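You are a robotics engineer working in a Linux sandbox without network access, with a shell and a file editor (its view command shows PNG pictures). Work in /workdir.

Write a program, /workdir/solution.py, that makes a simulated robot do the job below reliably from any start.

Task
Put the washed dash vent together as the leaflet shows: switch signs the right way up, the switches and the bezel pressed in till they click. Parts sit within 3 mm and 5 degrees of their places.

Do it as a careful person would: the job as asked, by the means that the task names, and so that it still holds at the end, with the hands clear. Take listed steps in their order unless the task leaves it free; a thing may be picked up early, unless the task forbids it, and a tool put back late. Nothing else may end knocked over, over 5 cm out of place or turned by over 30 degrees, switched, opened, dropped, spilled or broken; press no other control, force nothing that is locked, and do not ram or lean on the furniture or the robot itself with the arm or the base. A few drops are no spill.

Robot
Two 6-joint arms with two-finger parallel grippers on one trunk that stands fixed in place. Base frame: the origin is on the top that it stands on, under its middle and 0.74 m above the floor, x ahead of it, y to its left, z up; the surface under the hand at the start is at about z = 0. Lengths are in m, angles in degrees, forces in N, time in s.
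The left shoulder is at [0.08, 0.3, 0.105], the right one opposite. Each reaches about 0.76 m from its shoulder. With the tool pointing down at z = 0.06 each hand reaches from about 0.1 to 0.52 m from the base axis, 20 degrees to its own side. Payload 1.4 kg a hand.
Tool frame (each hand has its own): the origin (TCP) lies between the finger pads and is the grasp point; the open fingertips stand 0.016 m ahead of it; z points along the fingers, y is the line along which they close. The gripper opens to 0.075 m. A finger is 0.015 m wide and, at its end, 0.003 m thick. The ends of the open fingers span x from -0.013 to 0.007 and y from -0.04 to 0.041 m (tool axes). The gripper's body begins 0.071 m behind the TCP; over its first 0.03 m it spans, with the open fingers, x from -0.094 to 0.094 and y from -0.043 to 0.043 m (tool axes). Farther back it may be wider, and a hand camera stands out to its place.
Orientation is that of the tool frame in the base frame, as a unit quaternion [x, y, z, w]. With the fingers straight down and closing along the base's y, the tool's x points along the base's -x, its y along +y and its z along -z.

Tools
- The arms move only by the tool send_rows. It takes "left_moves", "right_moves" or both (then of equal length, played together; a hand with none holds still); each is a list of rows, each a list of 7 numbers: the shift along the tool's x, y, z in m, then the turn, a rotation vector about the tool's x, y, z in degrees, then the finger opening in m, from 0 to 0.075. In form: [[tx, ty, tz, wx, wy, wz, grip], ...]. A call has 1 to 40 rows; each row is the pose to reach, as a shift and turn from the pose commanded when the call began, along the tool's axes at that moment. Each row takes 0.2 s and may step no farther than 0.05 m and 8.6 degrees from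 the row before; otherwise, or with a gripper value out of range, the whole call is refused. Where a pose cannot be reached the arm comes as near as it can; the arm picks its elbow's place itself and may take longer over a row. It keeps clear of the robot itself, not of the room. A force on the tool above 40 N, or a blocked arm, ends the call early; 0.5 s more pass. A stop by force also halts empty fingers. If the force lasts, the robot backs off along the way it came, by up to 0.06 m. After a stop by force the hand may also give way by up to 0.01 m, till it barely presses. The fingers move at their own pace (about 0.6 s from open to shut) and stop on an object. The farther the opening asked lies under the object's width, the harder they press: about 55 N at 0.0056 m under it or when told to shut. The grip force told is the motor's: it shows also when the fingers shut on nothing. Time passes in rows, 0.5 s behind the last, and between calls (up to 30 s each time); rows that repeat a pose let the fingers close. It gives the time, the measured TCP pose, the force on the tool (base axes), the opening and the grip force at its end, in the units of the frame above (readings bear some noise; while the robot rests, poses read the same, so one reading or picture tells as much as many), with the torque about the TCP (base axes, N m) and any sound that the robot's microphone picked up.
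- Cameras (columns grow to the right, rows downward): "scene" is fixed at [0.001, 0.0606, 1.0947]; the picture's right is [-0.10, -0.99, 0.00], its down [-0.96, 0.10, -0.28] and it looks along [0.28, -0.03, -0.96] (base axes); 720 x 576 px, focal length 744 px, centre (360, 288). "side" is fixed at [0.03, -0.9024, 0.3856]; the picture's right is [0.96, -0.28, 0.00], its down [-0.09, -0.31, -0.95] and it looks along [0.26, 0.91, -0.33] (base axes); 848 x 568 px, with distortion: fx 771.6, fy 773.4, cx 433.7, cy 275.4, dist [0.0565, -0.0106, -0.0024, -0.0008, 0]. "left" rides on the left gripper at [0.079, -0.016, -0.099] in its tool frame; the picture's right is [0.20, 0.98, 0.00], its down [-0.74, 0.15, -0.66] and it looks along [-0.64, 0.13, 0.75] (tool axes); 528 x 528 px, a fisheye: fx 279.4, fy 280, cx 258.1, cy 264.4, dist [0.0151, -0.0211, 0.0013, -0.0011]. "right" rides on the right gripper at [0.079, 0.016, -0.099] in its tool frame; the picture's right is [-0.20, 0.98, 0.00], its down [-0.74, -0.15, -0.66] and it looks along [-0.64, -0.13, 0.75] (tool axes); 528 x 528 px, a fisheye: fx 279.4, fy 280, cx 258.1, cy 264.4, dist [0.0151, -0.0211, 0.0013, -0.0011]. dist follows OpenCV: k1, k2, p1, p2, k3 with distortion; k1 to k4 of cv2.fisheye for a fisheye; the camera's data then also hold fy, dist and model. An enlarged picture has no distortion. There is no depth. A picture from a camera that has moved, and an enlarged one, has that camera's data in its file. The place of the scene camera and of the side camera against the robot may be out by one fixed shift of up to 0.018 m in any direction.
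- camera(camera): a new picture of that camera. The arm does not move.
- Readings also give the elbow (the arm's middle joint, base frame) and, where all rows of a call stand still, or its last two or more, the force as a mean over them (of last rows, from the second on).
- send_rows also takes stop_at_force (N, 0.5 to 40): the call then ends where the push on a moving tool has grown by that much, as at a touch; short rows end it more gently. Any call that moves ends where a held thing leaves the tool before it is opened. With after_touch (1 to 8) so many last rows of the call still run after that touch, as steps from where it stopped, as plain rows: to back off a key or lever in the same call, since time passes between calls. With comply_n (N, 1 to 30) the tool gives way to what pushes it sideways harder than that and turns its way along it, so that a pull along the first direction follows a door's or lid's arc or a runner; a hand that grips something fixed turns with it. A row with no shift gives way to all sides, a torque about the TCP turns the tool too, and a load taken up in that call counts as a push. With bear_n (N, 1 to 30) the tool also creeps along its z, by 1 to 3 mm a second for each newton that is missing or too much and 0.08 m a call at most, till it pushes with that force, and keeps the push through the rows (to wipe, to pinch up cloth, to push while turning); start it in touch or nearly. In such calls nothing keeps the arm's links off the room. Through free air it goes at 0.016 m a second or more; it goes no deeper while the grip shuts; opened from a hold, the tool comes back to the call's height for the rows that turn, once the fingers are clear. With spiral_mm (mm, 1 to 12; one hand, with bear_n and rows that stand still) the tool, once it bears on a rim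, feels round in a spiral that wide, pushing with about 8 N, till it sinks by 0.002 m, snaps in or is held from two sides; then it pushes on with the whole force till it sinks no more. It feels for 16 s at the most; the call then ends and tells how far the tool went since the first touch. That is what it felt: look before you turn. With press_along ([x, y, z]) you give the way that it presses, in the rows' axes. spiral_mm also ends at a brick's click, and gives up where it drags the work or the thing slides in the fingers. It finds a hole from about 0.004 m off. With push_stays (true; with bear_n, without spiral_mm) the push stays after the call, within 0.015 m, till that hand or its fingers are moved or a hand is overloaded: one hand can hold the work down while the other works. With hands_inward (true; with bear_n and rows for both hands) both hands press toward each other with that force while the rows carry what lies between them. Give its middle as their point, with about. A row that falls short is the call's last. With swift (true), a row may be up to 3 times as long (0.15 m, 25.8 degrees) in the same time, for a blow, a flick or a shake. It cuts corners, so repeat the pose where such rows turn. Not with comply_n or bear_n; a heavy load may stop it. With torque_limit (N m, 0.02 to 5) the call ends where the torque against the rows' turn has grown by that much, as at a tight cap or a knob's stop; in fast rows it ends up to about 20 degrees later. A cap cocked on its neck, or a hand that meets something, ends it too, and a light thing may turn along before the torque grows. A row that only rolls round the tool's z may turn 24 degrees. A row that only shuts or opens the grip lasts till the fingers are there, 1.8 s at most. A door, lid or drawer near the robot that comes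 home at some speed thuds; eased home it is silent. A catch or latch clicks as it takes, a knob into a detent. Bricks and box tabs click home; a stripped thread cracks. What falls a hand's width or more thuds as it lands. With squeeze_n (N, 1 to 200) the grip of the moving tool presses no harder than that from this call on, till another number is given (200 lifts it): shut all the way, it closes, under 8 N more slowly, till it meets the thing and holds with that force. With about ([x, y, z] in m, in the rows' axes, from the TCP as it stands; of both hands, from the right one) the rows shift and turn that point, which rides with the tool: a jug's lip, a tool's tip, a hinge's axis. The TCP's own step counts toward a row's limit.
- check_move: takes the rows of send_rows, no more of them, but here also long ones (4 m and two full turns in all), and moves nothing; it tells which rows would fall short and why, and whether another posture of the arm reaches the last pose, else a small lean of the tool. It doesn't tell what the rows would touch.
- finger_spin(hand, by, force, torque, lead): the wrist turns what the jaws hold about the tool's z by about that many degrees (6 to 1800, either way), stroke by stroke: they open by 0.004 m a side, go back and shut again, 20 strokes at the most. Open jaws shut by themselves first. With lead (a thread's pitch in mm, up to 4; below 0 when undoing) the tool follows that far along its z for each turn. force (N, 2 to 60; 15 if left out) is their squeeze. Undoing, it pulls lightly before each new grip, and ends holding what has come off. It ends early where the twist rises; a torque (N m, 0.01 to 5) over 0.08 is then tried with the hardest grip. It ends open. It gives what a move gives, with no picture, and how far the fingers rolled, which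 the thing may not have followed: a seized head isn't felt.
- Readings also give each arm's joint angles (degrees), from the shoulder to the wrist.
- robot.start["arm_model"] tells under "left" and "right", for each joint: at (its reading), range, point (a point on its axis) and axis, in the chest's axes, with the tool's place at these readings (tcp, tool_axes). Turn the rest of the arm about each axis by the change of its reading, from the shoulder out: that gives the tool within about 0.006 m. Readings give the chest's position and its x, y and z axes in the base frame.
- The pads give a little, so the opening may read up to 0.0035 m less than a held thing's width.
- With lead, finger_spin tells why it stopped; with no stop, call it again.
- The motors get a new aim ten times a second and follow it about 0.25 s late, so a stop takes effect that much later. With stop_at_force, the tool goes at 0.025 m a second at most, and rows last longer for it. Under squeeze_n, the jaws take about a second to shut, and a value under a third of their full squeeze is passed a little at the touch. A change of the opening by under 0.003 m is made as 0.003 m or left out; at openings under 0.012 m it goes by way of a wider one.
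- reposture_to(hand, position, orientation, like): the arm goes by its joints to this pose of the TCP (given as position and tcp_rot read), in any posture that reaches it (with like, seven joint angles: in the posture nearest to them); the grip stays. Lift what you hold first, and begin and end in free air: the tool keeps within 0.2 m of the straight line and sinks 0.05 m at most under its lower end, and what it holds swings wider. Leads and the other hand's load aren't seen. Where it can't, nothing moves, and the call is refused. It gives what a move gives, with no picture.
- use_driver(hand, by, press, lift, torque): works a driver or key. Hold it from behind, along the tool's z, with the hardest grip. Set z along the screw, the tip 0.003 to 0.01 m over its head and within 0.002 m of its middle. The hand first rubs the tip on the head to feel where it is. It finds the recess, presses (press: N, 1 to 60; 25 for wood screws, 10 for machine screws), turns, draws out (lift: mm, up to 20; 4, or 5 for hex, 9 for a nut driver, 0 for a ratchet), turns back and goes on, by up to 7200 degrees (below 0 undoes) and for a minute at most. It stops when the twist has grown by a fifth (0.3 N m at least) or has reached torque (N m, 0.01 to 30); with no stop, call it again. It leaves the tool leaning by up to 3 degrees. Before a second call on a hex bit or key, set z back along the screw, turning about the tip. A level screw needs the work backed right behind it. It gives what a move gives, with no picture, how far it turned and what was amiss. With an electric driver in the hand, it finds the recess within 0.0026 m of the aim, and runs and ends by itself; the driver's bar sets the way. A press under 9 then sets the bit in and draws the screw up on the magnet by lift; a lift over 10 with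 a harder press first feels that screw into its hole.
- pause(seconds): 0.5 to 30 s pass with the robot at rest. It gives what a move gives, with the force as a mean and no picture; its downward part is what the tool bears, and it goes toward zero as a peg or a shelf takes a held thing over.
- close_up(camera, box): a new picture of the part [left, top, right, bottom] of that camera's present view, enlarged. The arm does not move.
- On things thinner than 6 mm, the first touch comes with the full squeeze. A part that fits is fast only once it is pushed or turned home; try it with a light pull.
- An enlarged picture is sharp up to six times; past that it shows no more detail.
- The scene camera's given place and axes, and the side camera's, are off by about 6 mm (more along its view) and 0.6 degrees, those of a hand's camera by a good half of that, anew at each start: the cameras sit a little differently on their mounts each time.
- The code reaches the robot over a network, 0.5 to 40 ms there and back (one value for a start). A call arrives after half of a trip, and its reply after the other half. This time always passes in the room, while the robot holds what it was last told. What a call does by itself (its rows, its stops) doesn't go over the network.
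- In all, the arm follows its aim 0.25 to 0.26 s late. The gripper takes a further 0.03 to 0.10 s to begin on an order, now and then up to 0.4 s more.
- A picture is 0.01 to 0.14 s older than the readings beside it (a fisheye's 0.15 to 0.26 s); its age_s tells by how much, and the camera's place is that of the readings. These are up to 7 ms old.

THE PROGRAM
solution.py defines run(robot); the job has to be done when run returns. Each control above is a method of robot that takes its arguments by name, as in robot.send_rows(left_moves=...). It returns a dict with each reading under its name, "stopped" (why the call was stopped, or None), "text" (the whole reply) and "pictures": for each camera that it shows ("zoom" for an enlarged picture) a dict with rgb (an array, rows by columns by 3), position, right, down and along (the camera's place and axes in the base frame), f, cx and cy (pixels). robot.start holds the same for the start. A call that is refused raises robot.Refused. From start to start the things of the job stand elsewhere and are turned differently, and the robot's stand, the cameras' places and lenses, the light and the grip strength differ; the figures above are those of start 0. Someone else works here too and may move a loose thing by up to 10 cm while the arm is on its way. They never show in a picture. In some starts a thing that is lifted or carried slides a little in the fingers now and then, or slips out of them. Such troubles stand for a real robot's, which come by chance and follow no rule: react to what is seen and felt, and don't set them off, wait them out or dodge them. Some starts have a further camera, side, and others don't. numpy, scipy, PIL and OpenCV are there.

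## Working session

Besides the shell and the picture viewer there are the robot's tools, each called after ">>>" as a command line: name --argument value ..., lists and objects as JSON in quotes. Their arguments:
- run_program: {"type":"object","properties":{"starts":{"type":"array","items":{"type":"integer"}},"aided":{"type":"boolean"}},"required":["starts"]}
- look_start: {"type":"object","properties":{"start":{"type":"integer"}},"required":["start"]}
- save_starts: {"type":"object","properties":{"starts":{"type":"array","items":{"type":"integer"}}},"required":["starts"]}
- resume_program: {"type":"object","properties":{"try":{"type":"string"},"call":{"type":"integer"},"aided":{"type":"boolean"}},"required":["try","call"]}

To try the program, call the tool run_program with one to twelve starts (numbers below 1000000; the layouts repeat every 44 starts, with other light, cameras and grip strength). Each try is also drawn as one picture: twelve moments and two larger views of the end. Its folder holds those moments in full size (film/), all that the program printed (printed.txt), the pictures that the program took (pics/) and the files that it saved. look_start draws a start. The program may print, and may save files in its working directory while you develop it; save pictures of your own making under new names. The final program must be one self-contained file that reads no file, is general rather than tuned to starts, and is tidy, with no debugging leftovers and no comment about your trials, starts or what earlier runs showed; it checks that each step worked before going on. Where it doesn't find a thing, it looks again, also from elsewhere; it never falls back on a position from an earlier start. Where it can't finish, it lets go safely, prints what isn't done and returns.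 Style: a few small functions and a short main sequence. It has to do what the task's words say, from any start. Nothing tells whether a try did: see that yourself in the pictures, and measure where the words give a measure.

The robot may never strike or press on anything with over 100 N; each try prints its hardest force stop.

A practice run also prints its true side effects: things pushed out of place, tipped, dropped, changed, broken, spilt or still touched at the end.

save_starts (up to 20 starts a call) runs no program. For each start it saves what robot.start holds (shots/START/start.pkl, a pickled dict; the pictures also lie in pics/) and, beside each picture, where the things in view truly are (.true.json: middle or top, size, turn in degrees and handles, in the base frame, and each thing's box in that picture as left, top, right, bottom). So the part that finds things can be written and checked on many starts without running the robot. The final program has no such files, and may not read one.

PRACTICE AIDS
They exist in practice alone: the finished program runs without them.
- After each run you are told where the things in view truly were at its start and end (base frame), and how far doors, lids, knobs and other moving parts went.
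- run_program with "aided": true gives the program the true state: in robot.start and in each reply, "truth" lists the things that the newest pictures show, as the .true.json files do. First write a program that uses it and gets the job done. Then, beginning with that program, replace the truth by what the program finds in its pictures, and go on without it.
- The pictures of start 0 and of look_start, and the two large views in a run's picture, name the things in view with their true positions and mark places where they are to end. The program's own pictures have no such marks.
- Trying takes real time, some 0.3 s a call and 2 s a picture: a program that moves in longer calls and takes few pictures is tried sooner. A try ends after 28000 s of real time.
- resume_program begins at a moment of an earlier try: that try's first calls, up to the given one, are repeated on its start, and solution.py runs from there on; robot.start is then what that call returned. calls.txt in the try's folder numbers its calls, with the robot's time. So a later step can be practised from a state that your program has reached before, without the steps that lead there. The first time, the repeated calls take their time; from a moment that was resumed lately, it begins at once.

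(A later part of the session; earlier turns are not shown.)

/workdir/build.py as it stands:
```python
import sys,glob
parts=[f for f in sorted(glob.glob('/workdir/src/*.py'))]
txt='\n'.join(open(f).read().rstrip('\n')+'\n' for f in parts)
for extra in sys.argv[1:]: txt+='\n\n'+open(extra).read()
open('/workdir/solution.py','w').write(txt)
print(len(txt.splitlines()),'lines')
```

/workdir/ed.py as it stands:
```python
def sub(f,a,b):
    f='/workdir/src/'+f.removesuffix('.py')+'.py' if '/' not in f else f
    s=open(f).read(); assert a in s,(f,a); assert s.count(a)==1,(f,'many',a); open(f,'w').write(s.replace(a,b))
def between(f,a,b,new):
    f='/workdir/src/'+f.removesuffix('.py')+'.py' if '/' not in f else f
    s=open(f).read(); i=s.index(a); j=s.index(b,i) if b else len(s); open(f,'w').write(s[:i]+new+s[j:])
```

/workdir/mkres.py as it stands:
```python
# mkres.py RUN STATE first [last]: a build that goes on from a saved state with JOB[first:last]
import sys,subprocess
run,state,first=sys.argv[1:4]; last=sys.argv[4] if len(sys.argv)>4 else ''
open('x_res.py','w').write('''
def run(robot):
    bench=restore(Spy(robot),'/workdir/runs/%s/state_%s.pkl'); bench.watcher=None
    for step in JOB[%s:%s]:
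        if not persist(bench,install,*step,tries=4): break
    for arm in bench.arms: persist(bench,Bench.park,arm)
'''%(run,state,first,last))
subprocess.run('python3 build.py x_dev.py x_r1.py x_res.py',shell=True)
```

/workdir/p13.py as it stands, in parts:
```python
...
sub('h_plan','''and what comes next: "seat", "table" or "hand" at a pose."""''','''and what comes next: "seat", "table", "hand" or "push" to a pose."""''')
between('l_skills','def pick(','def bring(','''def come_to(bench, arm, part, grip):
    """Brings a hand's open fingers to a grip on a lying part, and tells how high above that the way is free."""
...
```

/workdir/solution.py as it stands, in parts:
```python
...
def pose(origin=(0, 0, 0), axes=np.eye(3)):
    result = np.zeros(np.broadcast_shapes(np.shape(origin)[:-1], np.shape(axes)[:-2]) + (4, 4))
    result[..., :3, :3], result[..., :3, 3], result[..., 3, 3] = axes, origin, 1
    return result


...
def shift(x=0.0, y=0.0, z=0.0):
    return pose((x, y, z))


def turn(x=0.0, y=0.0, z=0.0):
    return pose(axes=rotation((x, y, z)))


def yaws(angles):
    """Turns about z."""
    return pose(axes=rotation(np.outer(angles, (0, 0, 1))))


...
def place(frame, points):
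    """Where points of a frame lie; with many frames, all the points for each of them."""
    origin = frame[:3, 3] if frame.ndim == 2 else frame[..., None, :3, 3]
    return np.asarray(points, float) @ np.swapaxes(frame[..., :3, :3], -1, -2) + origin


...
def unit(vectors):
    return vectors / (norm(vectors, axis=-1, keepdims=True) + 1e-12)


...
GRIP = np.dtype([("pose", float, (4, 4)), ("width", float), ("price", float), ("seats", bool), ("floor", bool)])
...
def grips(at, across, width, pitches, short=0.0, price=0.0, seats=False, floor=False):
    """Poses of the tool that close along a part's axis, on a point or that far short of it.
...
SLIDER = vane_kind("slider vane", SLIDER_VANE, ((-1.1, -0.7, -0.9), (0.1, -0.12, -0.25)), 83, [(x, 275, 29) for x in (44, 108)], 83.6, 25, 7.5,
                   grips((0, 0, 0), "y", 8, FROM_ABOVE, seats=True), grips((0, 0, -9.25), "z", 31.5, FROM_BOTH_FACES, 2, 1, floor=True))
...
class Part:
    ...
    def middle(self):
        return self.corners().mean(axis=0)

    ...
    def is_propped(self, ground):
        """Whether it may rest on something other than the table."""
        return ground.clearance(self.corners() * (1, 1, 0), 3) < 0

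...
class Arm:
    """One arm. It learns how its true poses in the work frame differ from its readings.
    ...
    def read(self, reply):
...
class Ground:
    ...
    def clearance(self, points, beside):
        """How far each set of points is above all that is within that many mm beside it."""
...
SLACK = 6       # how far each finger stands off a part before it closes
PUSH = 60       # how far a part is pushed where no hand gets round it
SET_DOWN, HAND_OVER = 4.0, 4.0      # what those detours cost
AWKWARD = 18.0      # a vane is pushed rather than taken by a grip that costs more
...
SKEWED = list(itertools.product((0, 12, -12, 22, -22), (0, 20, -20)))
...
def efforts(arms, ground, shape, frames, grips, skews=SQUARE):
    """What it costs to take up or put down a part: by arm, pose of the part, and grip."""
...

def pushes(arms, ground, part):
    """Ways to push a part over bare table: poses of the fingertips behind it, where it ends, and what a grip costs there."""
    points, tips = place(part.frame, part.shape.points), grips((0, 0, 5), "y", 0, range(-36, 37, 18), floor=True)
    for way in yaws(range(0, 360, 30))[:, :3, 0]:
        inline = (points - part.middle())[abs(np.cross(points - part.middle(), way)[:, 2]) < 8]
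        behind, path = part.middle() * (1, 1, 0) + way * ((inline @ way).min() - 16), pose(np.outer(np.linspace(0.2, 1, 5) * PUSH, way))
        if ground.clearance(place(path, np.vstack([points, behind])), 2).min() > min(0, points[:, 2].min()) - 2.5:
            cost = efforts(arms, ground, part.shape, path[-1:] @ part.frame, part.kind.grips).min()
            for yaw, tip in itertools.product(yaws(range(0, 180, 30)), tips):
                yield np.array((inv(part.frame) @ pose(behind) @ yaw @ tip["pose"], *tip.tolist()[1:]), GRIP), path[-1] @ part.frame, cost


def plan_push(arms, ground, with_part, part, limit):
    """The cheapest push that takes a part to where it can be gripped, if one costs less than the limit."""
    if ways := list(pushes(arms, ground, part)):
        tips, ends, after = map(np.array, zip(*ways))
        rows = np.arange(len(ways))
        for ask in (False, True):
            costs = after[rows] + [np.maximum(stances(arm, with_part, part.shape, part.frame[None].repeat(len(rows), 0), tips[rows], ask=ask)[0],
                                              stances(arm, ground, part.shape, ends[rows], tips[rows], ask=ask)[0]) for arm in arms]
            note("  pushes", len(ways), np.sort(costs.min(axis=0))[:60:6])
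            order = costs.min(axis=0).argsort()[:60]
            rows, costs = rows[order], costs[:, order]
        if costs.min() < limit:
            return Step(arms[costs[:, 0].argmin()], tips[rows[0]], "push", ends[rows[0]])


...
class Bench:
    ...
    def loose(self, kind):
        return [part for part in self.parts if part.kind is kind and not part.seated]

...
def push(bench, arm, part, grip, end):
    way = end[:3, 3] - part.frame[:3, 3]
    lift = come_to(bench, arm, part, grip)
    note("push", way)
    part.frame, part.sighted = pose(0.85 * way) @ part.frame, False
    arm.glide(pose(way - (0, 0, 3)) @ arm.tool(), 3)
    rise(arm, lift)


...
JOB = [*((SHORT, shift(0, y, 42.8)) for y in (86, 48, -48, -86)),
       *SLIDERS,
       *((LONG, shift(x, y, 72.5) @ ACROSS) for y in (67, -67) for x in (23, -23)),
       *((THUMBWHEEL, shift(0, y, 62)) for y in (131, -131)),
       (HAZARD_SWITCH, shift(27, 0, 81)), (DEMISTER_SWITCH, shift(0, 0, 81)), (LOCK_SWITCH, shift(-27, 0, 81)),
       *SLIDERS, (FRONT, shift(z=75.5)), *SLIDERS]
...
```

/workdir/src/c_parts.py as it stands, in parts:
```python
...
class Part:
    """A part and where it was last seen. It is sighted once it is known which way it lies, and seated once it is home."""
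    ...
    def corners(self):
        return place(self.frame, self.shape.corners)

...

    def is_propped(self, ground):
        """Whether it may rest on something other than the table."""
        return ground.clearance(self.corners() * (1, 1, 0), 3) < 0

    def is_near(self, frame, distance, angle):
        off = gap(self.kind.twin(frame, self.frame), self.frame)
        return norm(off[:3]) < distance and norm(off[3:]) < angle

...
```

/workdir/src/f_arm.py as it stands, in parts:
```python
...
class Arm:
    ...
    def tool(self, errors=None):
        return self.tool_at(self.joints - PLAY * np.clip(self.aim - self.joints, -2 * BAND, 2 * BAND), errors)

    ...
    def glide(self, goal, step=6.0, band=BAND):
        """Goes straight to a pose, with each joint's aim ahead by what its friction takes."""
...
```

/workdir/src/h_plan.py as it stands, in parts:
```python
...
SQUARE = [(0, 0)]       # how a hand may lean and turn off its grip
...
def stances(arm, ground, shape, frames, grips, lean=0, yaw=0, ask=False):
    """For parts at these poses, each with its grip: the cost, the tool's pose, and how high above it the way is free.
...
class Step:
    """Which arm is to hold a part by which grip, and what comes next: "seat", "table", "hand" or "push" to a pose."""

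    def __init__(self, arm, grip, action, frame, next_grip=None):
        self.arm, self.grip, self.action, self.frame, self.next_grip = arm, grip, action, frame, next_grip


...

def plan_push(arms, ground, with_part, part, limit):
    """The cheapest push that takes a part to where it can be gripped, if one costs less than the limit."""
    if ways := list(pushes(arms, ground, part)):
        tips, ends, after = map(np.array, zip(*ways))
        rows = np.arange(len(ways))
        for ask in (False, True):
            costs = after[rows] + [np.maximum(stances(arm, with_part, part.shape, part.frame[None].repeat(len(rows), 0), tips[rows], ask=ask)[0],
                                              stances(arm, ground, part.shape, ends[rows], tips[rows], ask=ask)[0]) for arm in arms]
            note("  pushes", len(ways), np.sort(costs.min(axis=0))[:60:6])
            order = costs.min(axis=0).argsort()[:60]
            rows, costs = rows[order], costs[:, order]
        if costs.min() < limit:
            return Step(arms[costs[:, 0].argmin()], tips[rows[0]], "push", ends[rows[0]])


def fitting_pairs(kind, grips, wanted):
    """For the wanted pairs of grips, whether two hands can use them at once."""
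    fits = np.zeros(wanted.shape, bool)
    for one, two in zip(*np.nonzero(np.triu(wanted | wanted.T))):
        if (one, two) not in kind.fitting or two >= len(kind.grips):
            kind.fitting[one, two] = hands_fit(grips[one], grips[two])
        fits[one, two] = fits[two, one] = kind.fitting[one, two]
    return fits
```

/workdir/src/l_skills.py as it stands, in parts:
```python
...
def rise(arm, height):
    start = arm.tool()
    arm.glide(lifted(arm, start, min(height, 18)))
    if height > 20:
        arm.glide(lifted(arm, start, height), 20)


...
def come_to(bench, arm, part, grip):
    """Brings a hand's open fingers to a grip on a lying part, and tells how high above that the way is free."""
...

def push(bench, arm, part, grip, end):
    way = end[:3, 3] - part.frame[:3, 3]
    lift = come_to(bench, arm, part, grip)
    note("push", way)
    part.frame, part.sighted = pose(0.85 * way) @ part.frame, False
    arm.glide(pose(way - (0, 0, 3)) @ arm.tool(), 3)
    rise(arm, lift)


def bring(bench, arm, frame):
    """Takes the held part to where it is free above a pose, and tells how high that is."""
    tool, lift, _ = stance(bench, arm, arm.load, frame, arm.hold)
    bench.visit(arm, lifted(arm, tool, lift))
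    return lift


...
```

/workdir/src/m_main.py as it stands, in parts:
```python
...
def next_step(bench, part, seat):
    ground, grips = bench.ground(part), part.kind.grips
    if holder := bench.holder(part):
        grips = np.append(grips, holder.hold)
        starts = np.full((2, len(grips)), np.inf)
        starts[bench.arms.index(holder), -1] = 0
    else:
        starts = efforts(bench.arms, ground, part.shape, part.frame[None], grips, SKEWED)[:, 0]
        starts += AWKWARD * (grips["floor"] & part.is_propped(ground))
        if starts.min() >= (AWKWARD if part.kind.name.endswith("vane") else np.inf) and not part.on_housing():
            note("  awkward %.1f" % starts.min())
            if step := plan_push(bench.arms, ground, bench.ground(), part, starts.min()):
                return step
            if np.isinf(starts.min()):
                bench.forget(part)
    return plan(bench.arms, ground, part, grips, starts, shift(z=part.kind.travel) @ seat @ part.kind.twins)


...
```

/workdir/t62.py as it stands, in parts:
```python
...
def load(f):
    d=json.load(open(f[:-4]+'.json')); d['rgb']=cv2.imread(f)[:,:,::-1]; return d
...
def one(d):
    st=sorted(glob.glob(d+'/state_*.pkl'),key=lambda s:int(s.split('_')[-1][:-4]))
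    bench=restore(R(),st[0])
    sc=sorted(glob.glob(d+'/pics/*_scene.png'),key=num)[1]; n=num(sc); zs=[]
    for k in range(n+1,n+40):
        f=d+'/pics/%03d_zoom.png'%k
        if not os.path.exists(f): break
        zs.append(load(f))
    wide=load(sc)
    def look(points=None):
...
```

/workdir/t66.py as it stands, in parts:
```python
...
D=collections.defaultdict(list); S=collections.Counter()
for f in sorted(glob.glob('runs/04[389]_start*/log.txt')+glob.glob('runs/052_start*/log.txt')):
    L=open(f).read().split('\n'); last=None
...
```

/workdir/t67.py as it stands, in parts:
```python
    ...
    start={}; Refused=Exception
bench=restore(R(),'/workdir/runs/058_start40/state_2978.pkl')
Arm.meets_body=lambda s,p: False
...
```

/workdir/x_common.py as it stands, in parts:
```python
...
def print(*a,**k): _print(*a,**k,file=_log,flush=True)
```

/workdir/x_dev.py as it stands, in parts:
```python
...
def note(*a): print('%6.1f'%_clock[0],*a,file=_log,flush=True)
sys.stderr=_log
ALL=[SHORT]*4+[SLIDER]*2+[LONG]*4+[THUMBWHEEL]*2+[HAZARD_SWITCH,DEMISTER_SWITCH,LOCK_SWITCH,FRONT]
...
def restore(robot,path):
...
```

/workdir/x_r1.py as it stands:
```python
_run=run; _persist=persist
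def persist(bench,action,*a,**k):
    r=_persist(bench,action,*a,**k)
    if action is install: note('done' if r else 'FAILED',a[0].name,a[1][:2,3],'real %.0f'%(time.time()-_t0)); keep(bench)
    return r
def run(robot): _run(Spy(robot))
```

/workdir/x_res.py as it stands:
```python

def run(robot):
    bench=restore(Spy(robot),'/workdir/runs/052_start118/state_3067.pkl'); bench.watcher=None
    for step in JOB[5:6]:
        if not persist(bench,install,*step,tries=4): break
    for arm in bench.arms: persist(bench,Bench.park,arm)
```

View /workdir/v/a.png

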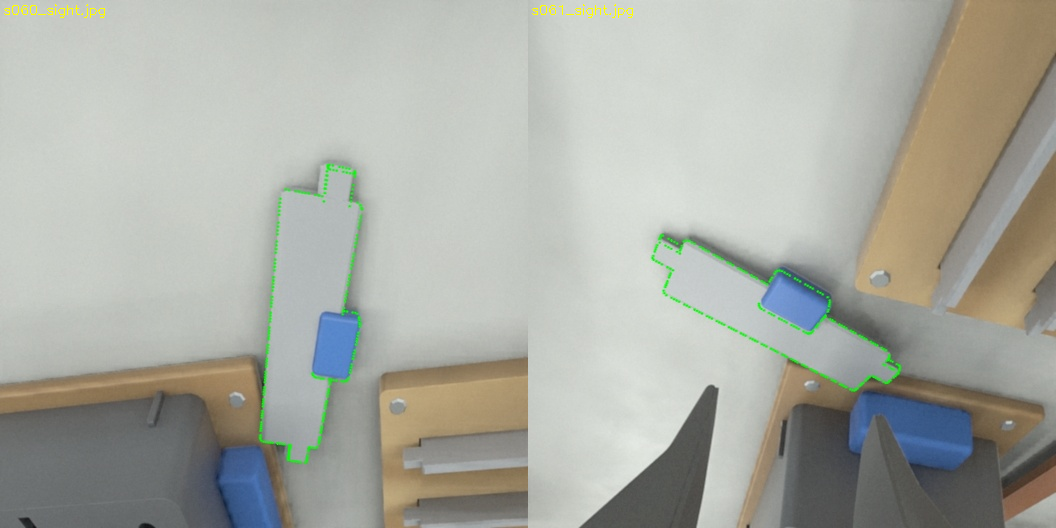

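```bash
cd /workdir && cat > p15.py <<'EOF'
from ed import *
between('h_plan','def pushes(','def plan_push','''def pushes(arms, ground, part):
    """Ways to push a part over bare table: poses of the fingertips behind it, where it ends, and what a grip costs there."""
    points, tips = place(part.frame, part.shape.points), grips((0, 0, 5), "y", 0, range(-36, 37, 18), floor=True)
    for way, length in itertools.product(yaws(range(0, 360, 15))[:, :3, 0], (35, 60)):
        inline = (points - part.middle())[abs(np.cross(points - part.middle(), way)[:, 2]) < 8]
        behind = part.middle() * (1, 1, 0) + way * ((inline @ way).min() - 16)
        path = pose(np.outer(np.arange(10, length + 1, 5), way))
        if ground.clearance(place(path, np.vstack([points, behind])), 2).min() > min(0, points[:, 2].min()) - 2.5:
            end = path[-1] @ part.frame
            cost = min(efforts(arms, ground, part.shape, end[None], part.kind.grips).min(), 2 * AWKWARD) + 60 / length
            for yaw, tip in itertools.product(yaws(range(0, 180, 30)), tips):
                yield np.array((inv(part.frame) @ pose(behind) @ yaw @ tip["pose"], *tip.tolist()[1:]), GRIP), end, cost


''')
sub('h_plan','''PUSH = 60       # how far a part is pushed where no hand gets round it
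''','')
sub('l_skills','pose(0.85 * way) @ part.frame','pose(way - 12 * unit(way)) @ part.frame')
EOF
python3 p15.py; python3 build.py x_dev.py x_r1.py; cat > t68.py <<'EOF'
import sys,pickle; seed=int(sys.argv[1]); N=int(sys.argv[2]); sys.argv=['x']
exec(open('solution.py').read().replace("sys.stderr=_log",""))
class R: 
    start={}; Refused=Exception
Arm.meets_body=lambda s,p: False
import glob
def trial(bench,part,verbose=False):
    seat=JOB[5][1]; hist=[]
    for i in range(5):
        ground=bench.ground(part)
        starts=efforts(bench.arms, ground, part.shape, part.frame[None], part.kind.grips, SKEWED)[:, 0]
        raw=starts.min()
        starts+=AWKWARD*(part.kind.grips['floor']&part.is_propped(ground))
        if starts.min()<AWKWARD: return hist+['grip %.1f'%raw]
        s=plan_push(bench.arms,ground,bench.ground(),part,starts.min())
        if not s: return hist+['STUCK' if np.isinf(raw) else 'awkward grip %.1f'%starts.min()]
        way=s.frame[:3,3]-part.frame[:3,3]; hist.append((s.arm.side[0],way[:2].round().tolist()))
        part.frame=pose(way-12*unit(way))@part.frame
    return hist+['LOOP']
if seed==0:
    bench=restore(R(),'/workdir/runs/058_start40/state_2978.pkl'); part=bench.loose(SLIDER)[0]
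    for n in (60,61,62):
        k=pickle.load(open('runs/058_start40/s0%d_sight.pkl'%n,'rb')); part.frame=inv(k['back'])@k['items'][0][1]
        t=time.time(); print(trial(bench,part),'%.1f s'%(time.time()-t))
rng=np.random.default_rng(seed); runs=sorted(glob.glob('runs/052_start*')+glob.glob('runs/058_start*')); out=[]
while len(out)<N:
    r=runs[rng.integers(len(runs))]; st=sorted(glob.glob(r+'/state_*'),key=lambda s:int(s.split('_')[-1][:-4]))[3]
    bench=restore(R(),st)
    if not bench.loose(SLIDER): continue
    part=bench.loose(SLIDER)[0]; ground=bench.ground(part)
    for _ in range(200):
        part.frame=shift(rng.uniform(-230,290),rng.uniform(-20,440))@turn(z=rng.uniform(0,360))@SLIDER.steady[rng.integers(2)]
        pts=place(part.frame,part.shape.points); h=-ground.clearance((pts*(1,1,0))[:,None],0)
        if h.max()<=7 and (h>0).mean()<0.1 and place(inv(bench.base),pts)[:,0].min()>-10 and norm(part.middle()[:2]-(76,275))<340: break
    p0=part.middle(); b=place(inv(bench.base),p0); res=trial(bench,part); out.append(res)
    if not res[-1].startswith('grip') or len(res)>2: print(r[-11:],p0[:2].round(),'base',b[:2].round(),res,flush=True)
print('N',len(out),'direct',sum(len(o)==1 and o[0].startswith('grip') for o in out),'stuck',sum(o[-1] in('STUCK','LOOP') for o in out))
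EOF
nproc; for s in 0 1 2 3; do OMP_NUM_THREADS=1 timeout 500 python3 t68.py $s 150 > v/t68_$s.txt 2>&1 & done; wait; cat v/t68_*.txt | cut -c1-170
```

```text
2096 lines
2
[('l', [-34.0, 9.0]), ('l', [-42.0, -42.0]), 'grip 3.6'] 2.7 s
[('l', [-58.0, -16.0]), ('l', [16.0, 58.0]), 'grip 6.7'] 3.2 s
[('l', [-58.0, -16.0]), ('l', [16.0, 58.0]), 'grip 6.6'] 3.3 s
058_start43 [ 65. 362.] base [283. 532.] [('l', [-60.0, 0.0]), ('l', [60.0, 0.0]), ('l', [-60.0, 0.0]), ('l', [60.0, 0.0]), ('l', [-60.0, 0.0]), 'LOOP']
052_start89 [-132.  379.] base [141. 401.] [('l', [-42.0, 42.0]), ('l', [58.0, -16.0]), 'grip 1.7']
052_start95 [-143.  299.] base [130. 328.] [('r', [-25.0, 25.0]), 'STUCK']
52_start101 [-130.  335.] base [141. 365.] [('l', [-42.0, 42.0]), ('l', [52.0, -30.0]), 'grip 3.2']
058_start37 [-106.   -7.] base [ 163. -195.] [('r', [-9.0, -34.0]), ('r', [-30.0, 17.0]), 'grip 7.8']
52_start107 [-186.   61.] base [90. 95.] ['awkward grip 20.3']
52_start101 [-180.  379.] base [ 92. 409.] [('l', [-60.0, 0.0]), ('l', [34.0, -9.0]), ('l', [42.0, 42.0]), 'grip 2.7']
058_start36 [-75.   6.] base [ 185. -101.] [('r', [-0.0, -35.0]), ('r', [-0.0, -35.0]), ('r', [-0.0, -60.0]), ('r', [-0.0, -60.0]), ('r', [-0.0, -60.0]), 'LOOP']
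052_start95 [-159.  243.] base [114. 273.] ['STUCK']
052_start93 [-157.  169.] base [115. 211.] [('l', [18.0, 30.0]), ('l', [-30.0, -18.0]), ('l', [25.0, 25.0]), ('l', [-34.0, -9.0]), ('l', [34.0, 9.0]), 'LOOP']
52_start114 [248.  34.] base [506.  85.] ['awkward grip 31.2']
N 150 direct 130 stuck 5
52_start101 [-126.  201.] base [146. 231.] [('r', [-42.0, -42.0]), ('l', [-30.0, -18.0]), ('l', [-30.0, 18.0]), ('l', [-30.0, 18.0]), ('l', [-30.0, 18.0]), 'LOOP']
052_start89 [-100.   29.] base [175.  51.] ['awkward grip 23.7']
058_start36 [-73. 157.] base [187.  50.] ['awkward grip 21.7']
058_start42 [ 93. 182.] base [351. 308.] ['awkward grip 20.3']
058_start36 [-114.  417.] base [146. 310.] ['awkward grip 42.3']
N 150 direct 132 stuck 1
052_start91 [-127.  388.] base [125. 272.] ['awkward grip 31.8']
052_start90 [-77. 128.] base [137. -19.] ['awkward grip 26.6']
52_start101 [-139.  247.] base [133. 277.] ['awkward grip 18.8']
052_start91 [-107.  394.] base [146. 278.] [('l', [-16.0, -58.0]), ('l', [-34.0, -9.0]), ('l', [25.0, 25.0]), ('l', [-30.0, -18.0]), ('r', [30.0, 18.0]), 'LOOP']
058_start37 [100. 175.] base [370. -15.] ['STUCK']
058_start40 [-127.  275.] base [150. 303.] [('r', [0.0, 35.0]), ('l', [-42.0, 42.0]), ('l', [52.0, -30.0]), 'grip 4.4']
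052_start91 [-211.  301.] base [ 40. 185.] [('l', [52.0, 30.0]), ('l', [34.0, 9.0]), ('l', [52.0, 30.0]), ('l', [30.0, 52.0]), 'grip 2.9']
N 150 direct 127 stuck 2
058_start34 [-144.  261.] base [138. 199.] [('l', [-42.0, -42.0]), ('l', [-42.0, -42.0]), 'grip 1.9']
052_start94 [-83. 110.] base [193. -49.] ['awkward grip 22.3']
058_start34 [265. 108.] base [546.  44.] [('r', [0.0, 60.0]), ('l', [-16.0, 58.0]), 'grip 2.8']
058_start38 [-127.  196.] base [152. 232.] [('l', [52.0, 30.0]), ('l', [-16.0, 58.0]), ('l', [-9.0, 34.0]), 'grip 4.2']
52_start114 [-225.  389.] base [ 34. 442.] [('l', [60.0, 0.0]), ('l', [60.0, 0.0]), 'grip 1.7']
052_start90 [ 92. 350.] base [307. 203.] [('l', [-60.0, 0.0]), ('l', [-60.0, 0.0]), ('l', [58.0, 16.0]), 'grip 1.7']
52_start114 [-115.  214.] base [143. 266.] [('r', [-16.0, -58.0]), ('l', [-18.0, -30.0]), ('l', [-16.0, -58.0]), 'grip 5.0']
058_start38 [ 64. 179.] base [343. 218.] ['awkward grip 20.3']
N 150 direct 129 stuck 0
```

```bash
cd /workdir && cat > p16.py <<'EOF'
from ed import *
between('h_plan','def pushes(','def plan_push','''def first_grips(arms, ground, part, skews=SQUARE):
    """What it costs to take up a part, by arm and grip. Edge to edge, one that is propped up would slip out."""
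    costs = efforts(arms, ground, part.shape, part.frame[None], part.kind.grips, skews)[:, 0]
    return costs + AWKWARD * (part.kind.grips["floor"] & (ground.clearance(part.corners() * (1, 1, 0), 3) < 0))


def pushes(arms, ground, part):
    """Ways to push a part over bare table: a pose of the fingertips behind it, their stroke, and what a grip costs after it."""
    points, tips = place(part.frame, part.shape.points), grips((0, 0, 5), "y", 0, range(-36, 37, 18), floor=True)
    for way, length in itertools.product(yaws(range(0, 360, 15))[:, :3, 0], (40, 70)):
        inline = (points - part.middle())[abs(np.cross(points - part.middle(), way)[:, 2]) < 8]
        behind = part.middle() * (1, 1, 0) + way * ((inline @ way).min() - 16)
        path = pose(np.outer(np.arange(10, length - 9, 5), way))
        if ground.clearance(place(path, np.vstack([points, behind])), 2).min() > min(0, points[:, 2].min()) - 2.5:
            cost = min(first_grips(arms, ground, Part(part.kind, path[-1] @ part.frame)).min(), 2 * AWKWARD) + 70 / length
            for yaw, tip in itertools.product(yaws(range(0, 180, 30)), tips):
                yield np.array((inv(part.frame) @ pose(behind) @ yaw @ tip["pose"], *tip.tolist()[1:]), GRIP), pose(length * way), cost


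''')
between('h_plan','def plan_push(','def fitting_pairs','''def plan_push(arms, ground, with_part, part, limit):
    """The cheapest push that takes a part to where it can be gripped, if one costs less than the limit."""
    if ways := list(pushes(arms, ground, part)):
        tips, strokes, after = map(np.array, zip(*ways))
        rows, ends = np.arange(len(ways)), ((with_part, pose(np.zeros((len(ways), 3))) @ part.frame), (ground, strokes @ part.frame))
        for ask in (False, True):
            costs = after[rows] + [np.maximum(*(stances(arm, under, part.shape, frames[rows], tips[rows], ask=ask)[0]
                                                for under, frames in ends)) for arm in arms]
            note("  pushes", len(ways), np.sort(costs.min(axis=0))[:60:6])
            order = costs.min(axis=0).argsort()[:80]
            rows, costs = rows[order], costs[:, order]
        if costs.min() < limit:
            return Step(arms[costs[:, 0].argmin()], tips[rows[0]], "push", strokes[rows[0]])


''')
sub('h_plan','''"seat", "table", "hand" or "push" to a pose."""''','''"seat", "table" or "hand" at a pose, or "push" by a stroke."""''')
between('c_parts','    def is_propped(','    def is_near(','')
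sub('m_main','''        starts = efforts(bench.arms, ground, part.shape, part.frame[None], grips, SKEWED)[:, 0]
        starts += AWKWARD * (grips["floor"] & part.is_propped(ground))
''','''        starts = first_grips(bench.arms, ground, part, SKEWED)
''')
between('l_skills','def push(','def bring(','''def push(bench, arm, part, grip, stroke):
    lift = come_to(bench, arm, part, grip)
    note("push", stroke[:3, 3])
    part.frame, part.sighted = pose(-10 * unit(stroke[:3, 3])) @ stroke @ part.frame, False
    arm.glide(shift(z=-3) @ stroke @ arm.tool(), 3)
    rise(arm, lift)


''')
EOF
python3 p16.py; python3 build.py x_dev.py x_r1.py
python3 - <<'EOF'
from ed import *
between('/workdir/t68.py',"        starts=efforts(","        if starts.min()<AWKWARD","        starts=first_grips(bench.arms,ground,part,SKEWED); raw=starts.min()\n")
sub('/workdir/t68.py',"way=s.frame[:3,3]-part.frame[:3,3]","way=s.frame[:3,3]")
sub('/workdir/t68.py',"way-12*unit","way-10*unit")
EOF
for s in 0 1; do OMP_NUM_THREADS=1 timeout 550 python3 t68.py $s 150 > v/t68_$s.txt 2>&1 & done; wait; cat v/t68_[01].txt | cut -c1-170; python3 mkres.py 058_start40 2978 5 6
```

```text
2095 lines
[('l', [-39.0, 10.0]), 'grip 8.0'] 0.6 s
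[('l', [-68.0, -18.0]), 'grip 8.2'] 0.5 s
[('l', [-68.0, -18.0]), 'grip 8.2'] 0.5 s
052_start95 [-143.  299.] base [130. 328.] ['STUCK']
52_start107 [-186.   61.] base [90. 95.] ['awkward grip 20.3']
058_start36 [-75.   6.] base [ 185. -101.] [('r', [-0.0, -40.0]), ('r', [-0.0, -70.0]), ('r', [-0.0, -70.0]), ('r', [-0.0, -70.0]), 'grip 2.8']
052_start95 [-159.  243.] base [114. 273.] ['STUCK']
52_start114 [248.  34.] base [506.  85.] ['awkward grip 31.2']
N 150 direct 130 stuck 2
052_start89 [-100.   29.] base [175.  51.] ['awkward grip 23.7']
058_start36 [-73. 157.] base [187.  50.] ['awkward grip 21.7']
058_start42 [ 93. 182.] base [351. 308.] ['awkward grip 20.3']
058_start36 [-114.  417.] base [146. 310.] ['awkward grip 42.3']
N 150 direct 132 stuck 0
2103 lines
```

>>> resume_program --try "runs/058_start40" --call 2978 --aided true

```text
start 40: the program ran to its end; ended at 619 s after 985 calls; force stops 0; side effects: none; picture: runs/059_start40/film.png
truly, at the start (base frame, m): short vane middle [0.24, -0.245, 0.016], turned -90.0 degrees; short vane middle [0.272, -0.245, 0.016], turned -90.0 degrees; short vane middle [0.304, -0.245, 0.016], turned -90.0 degrees; short vane middle [0.336, -0.245, 0.016], turned -90.0 degrees; long vane middle [0.25, 0.305, 0.017], turned -90.0 degrees; long vane middle [0.282, 0.305, 0.017], turned -90.0 degrees; long vane middle [0.346, 0.305, 0.017], turned -90.0 degrees; long vane middle [0.41, 0.305, 0.017], turned -90.0 degrees; slider vane middle [0.207, 0.223, 0.006], turned 163.0 degrees; slider vane middle [0.49, 0.261, 0.004], turned 172.0 degrees; vent thumbwheel middle [0.142, -0.153, 0.015], turned -70.0 degrees; vent thumbwheel middle [0.252, -0.15, 0.015], turned -60.0 degrees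; hazard switch middle [0.489, -0.105, 0.014], turned -96.0 degrees; demister switch middle [0.573, -0.215, 0.014], turned -157.0 degrees; lock switch middle [0.522, -0.041, 0.014], turned -56.0 degrees; vent bezel middle [0.39, 0.065, 0.009], turned 85.0 degrees
truly, at the end (base frame, m): short vane middle [0.271, -0.018, 0.031], turned 180.0 degrees; short vane middle [0.27, 0.116, 0.031], turned 180.0 degrees; short vane middle [0.269, 0.078, 0.031], turned 180.0 degrees; short vane middle [0.269, -0.056, 0.031], turned 180.0 degrees; long vane middle [0.25, 0.305, 0.017], turned -90.0 degrees; long vane middle [0.282, 0.305, 0.017], turned -90.0 degrees; long vane middle [0.346, 0.305, 0.017], turned -90.0 degrees; long vane middle [0.41, 0.305, 0.017], turned -90.0 degrees; slider vane middle [0.27, -0.038, 0.063], turned 90.0 degrees; slider vane middle [0.27, 0.097, 0.063], turned 90.0 degrees; vent thumbwheel middle [0.142, -0.153, 0.015], turned -70.0 degrees; vent thumbwheel middle [0.252, -0.15, 0.015], turned -60.0 degrees; hazard switch middle [0.489, -0.105, 0.014], turned -96.0 degrees; demister switch middle [0.573, -0.215, 0.014], turned -157.0 degrees; lock switch middle [0.522, -0.041, 0.014], turned -56.0 degrees; vent bezel middle [0.39, 0.065, 0.009], turned 85.0 degrees
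setback: the left hand has no room at the slider vane
setback: the left hand has no room at the slider vane
setback: the slider vane is not where it was
```

```bash
cd /workdir && grep -v "reach\|\[s0\|examine\|locate\|sight any" runs/059_start40/log.txt | cut -c1-150 | head -28
```

```text
 387.6   sight slider vane 0.71 0.55 308 [ 0.3 -0.9 -2.7 16.2  0.3 -1.1] TRUE [-63. 193.   6.] err [0.  0.3 0.7] tilt 94/94 yaw 163
 387.6   awkward inf
 387.6   pushes 480 [13.  39.8 41.4 43.  44.7  inf  inf  inf  inf  inf]
 387.6   pushes 480 [13.  39.9 41.5 43.8 45.8  inf  inf  inf  inf  inf]
 387.6 pick slider vane left [-60.2 202.1   6. ] width 0.0 tool z [ -0.   0. -10.] (0, 0)
 393.7   sight slider vane 0.66 0.64 282 [-0.8  0.3 -0.2  0.5 -0.6 -0.7] TRUE [-63. 193.   6.] err [-0.8  0.6 -0.5] tilt 94/94 yaw 163
 393.7 SETBACK Setback('the left hand has no room at the slider vane') [('advance', 1919), ('push', 1715), ('come_to', 1694), ('stance', 1644)]
 401.9   awkward inf
 401.9   pushes 480 [18.5 40.4 42.8 44.6 46.   inf  inf  inf  inf  inf]
 401.9   pushes 480 [18.5 40.4 42.8 44.6 47.1  inf  inf  inf  inf  inf]
 401.9 pick slider vane left [-61.  202.3   4.8] width 0.0 tool z [ -0.   0. -10.] (0, 0)
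 408.0   sight slider vane 0.66 0.64 286 [-0.   0.1 -0.2  0.1  0.   0.1] TRUE [-63. 193.   6.] err [-0.8  0.6 -0.2] tilt 94/94 yaw 163
 410.3   sight slider vane 0.59 0.58 181 [ 0.5 -1.1  0.3 -0.6  0.  -0.4] TRUE [-63. 193.   6.] err [-0.4 -0.5  0.1] tilt 94/94 yaw 163
 410.3 SETBACK Setback('the left hand has no room at the slider vane') [('advance', 1919), ('push', 1715), ('come_to', 1698), ('stance', 1644)]
 419.9   awkward inf
 419.9   pushes 480 [38.  41.1 43.4 44.7 48.  49.9  inf  inf  inf  inf]
 419.9   pushes 480 [38.  41.1 43.4 44.7 48.1  inf  inf  inf  inf  inf]
 419.9 pick slider vane left [-60.5 201.3   5.4] width 0.0 tool z [-0.  -5.9 -8.1] (0, 0)
 427.9   sight slider vane 0.60 0.55 318 [ 0.1  0.4  0.2 -1.   0.1  0.1] TRUE [-63. 193.   6.] err [-0.2 -0.1  0.2] tilt 94/93 yaw 163
 431.2   sight slider vane 0.75 0.73 322 [-0.2  0.3  0.2  0.  -0.4  0.2] TRUE [-63. 193.   6.] err [-0.5  0.3  0.2] tilt 94/93 yaw 163
 433.7 push [-38.6  10.4   0. ]
 441.7   sight slider vane 0.72 0.70 323 [  1.   -3.9  -1.3 -10.3  -1.5   3.6] TRUE [-92. 198.   4.] err [ 0.4 -0.8 -1.1] tilt 83/82 yaw 161
 450.1   awkward inf
 450.1   pushes 660 [11.6 14.8 17.  18.1 19.6 21.  23.  24.4 42.7 44.5]
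 450.1   pushes 660 [11.6 17.7 19.8 21.1 26.6 31.  43.4 46.  48.4 50.3]
 450.1 pick slider vane right [-88.6 205.9   4. ] width 0.0 tool z [ 2.9  5.1 -8.1] (0, 0)
 462.2   sight slider vane 0.71 0.69 290 [-0.2  1.9 -0.5  3.  -0.2  0.9] TRUE [-92. 198.   4.] err [0.1 1.1 0.4] tilt 83/85 yaw 161
 466.3   sight slider vane 0.77 0.74 223 [ 0.9 -0.4 -0.4  2.   0.4  0.2] TRUE [-92. 198.   4.] err [ 1.1  0.6 -0.3] tilt 83/87 yaw 161
```

```bash
cd /workdir && ls && wc -l src/*.py && cat final.py && python3 final.py && wc solution.py && awk 'length>140' solution.py | wc -l
```

```text
bak
base0.py
bases.pkl
body.pkl
build.py
cal1.pkl
cal2.pkl
dev.py
e1.py
e2.py
ed.py
final.py
lg.sh
lib.py
lock.pkl
log.txt
mkres.py
mont.py
ov.pkl
p1.py
p10.py
p11.py
p12.py
p13.py
p14.py
p15.py
p16.py
p2.py
p3.py
p4.py
p5.py
p6.py
p7.py
p8.py
p9.py
p_a.txt
p_b.txt
par_fix.pkl
pics
plan_all.txt
runs
self.pkl
shots
sm.py
sn.py
solution.py
src
src_old1
src_old2
src_old3
st1.py
st2.py
start0
sw.pkl
t1.py
t10.py
t11.py
t12.py
t13.py
t14.py
t15.py
t16.py
t17.py
t18.py
t2.py
t20.py
t21.py
t22.py
t23.py
t24.py
t25.py
t26.py
t27.py
t28.py
t29.py
t3.py
t30.py
t31.py
t32.py
t33.py
t34.py
t35.py
t36.py
t37.py
t38.py
t39.py
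t4.py
t40.py
t41.py
t42.py
t43.py
t44.py
t45.py
t46.py
t47.py
t48.py
t49.py
t5.py
t50.py
t51.py
t52.py
t53.py
t54.py
t55.py
t56.py
t57.py
t58.py
t59.py
t6.py
t60.py
t61.py
t62.py
t63.py
t64.py
t65.py
t66.py
t67.py
t68.py
t7.py
t8.py
t9.py
tr.py
v
vl.py
x_cal.py
x_common.py
x_dev.py
x_fr.py
x_g.py
x_pr.py
x_r1.py
x_r2.py
x_r3.py
x_r4.py
x_r5.py
x_r6.py
x_res.py
x_s.py
x_sv.py
x_turn.py
x_v1.py
x_v2.py
x_v3.py
    85 src/a_math.py
   128 src/b_shape.py
   233 src/c_parts.py
   190 src/d_vision.py
    65 src/e_kin.py
   201 src/f_arm.py
    77 src/g_ground.py
   208 src/h_plan.py
   139 src/i_survey.py
   159 src/j_bench.py
   139 src/k_seeing.py
   239 src/l_skills.py
   134 src/m_main.py
  1997 total
"""Builds the tidy solution.py from src, without the development lines."""
import glob,re,sys,ast
out=[]
for f in sorted(glob.glob('/workdir/src/*.py')):
    for l in open(f).read().rstrip('\n').split('\n'):
        if re.match(r'\s*(note|snap)\(',l) or ' and note(' in l or l.strip()=='before = arm.tool()' or l.rstrip().endswith('#dev'): continue
        out.append(l)
    out.append('')
txt='\n'.join(out)
assert not re.search(r'\b(note|snap|vs|keep)\(|traceback',txt), re.search(r'.*(\b(note|snap|vs|keep)\(|traceback).*',txt)
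ast.parse(txt)
open(sys.argv[1] if len(sys.argv)>1 else '/workdir/solution.py','w').write(txt); print(len(txt.splitlines()),'lines')
1969 lines
  1969  12615 101723 solution.py
2
```

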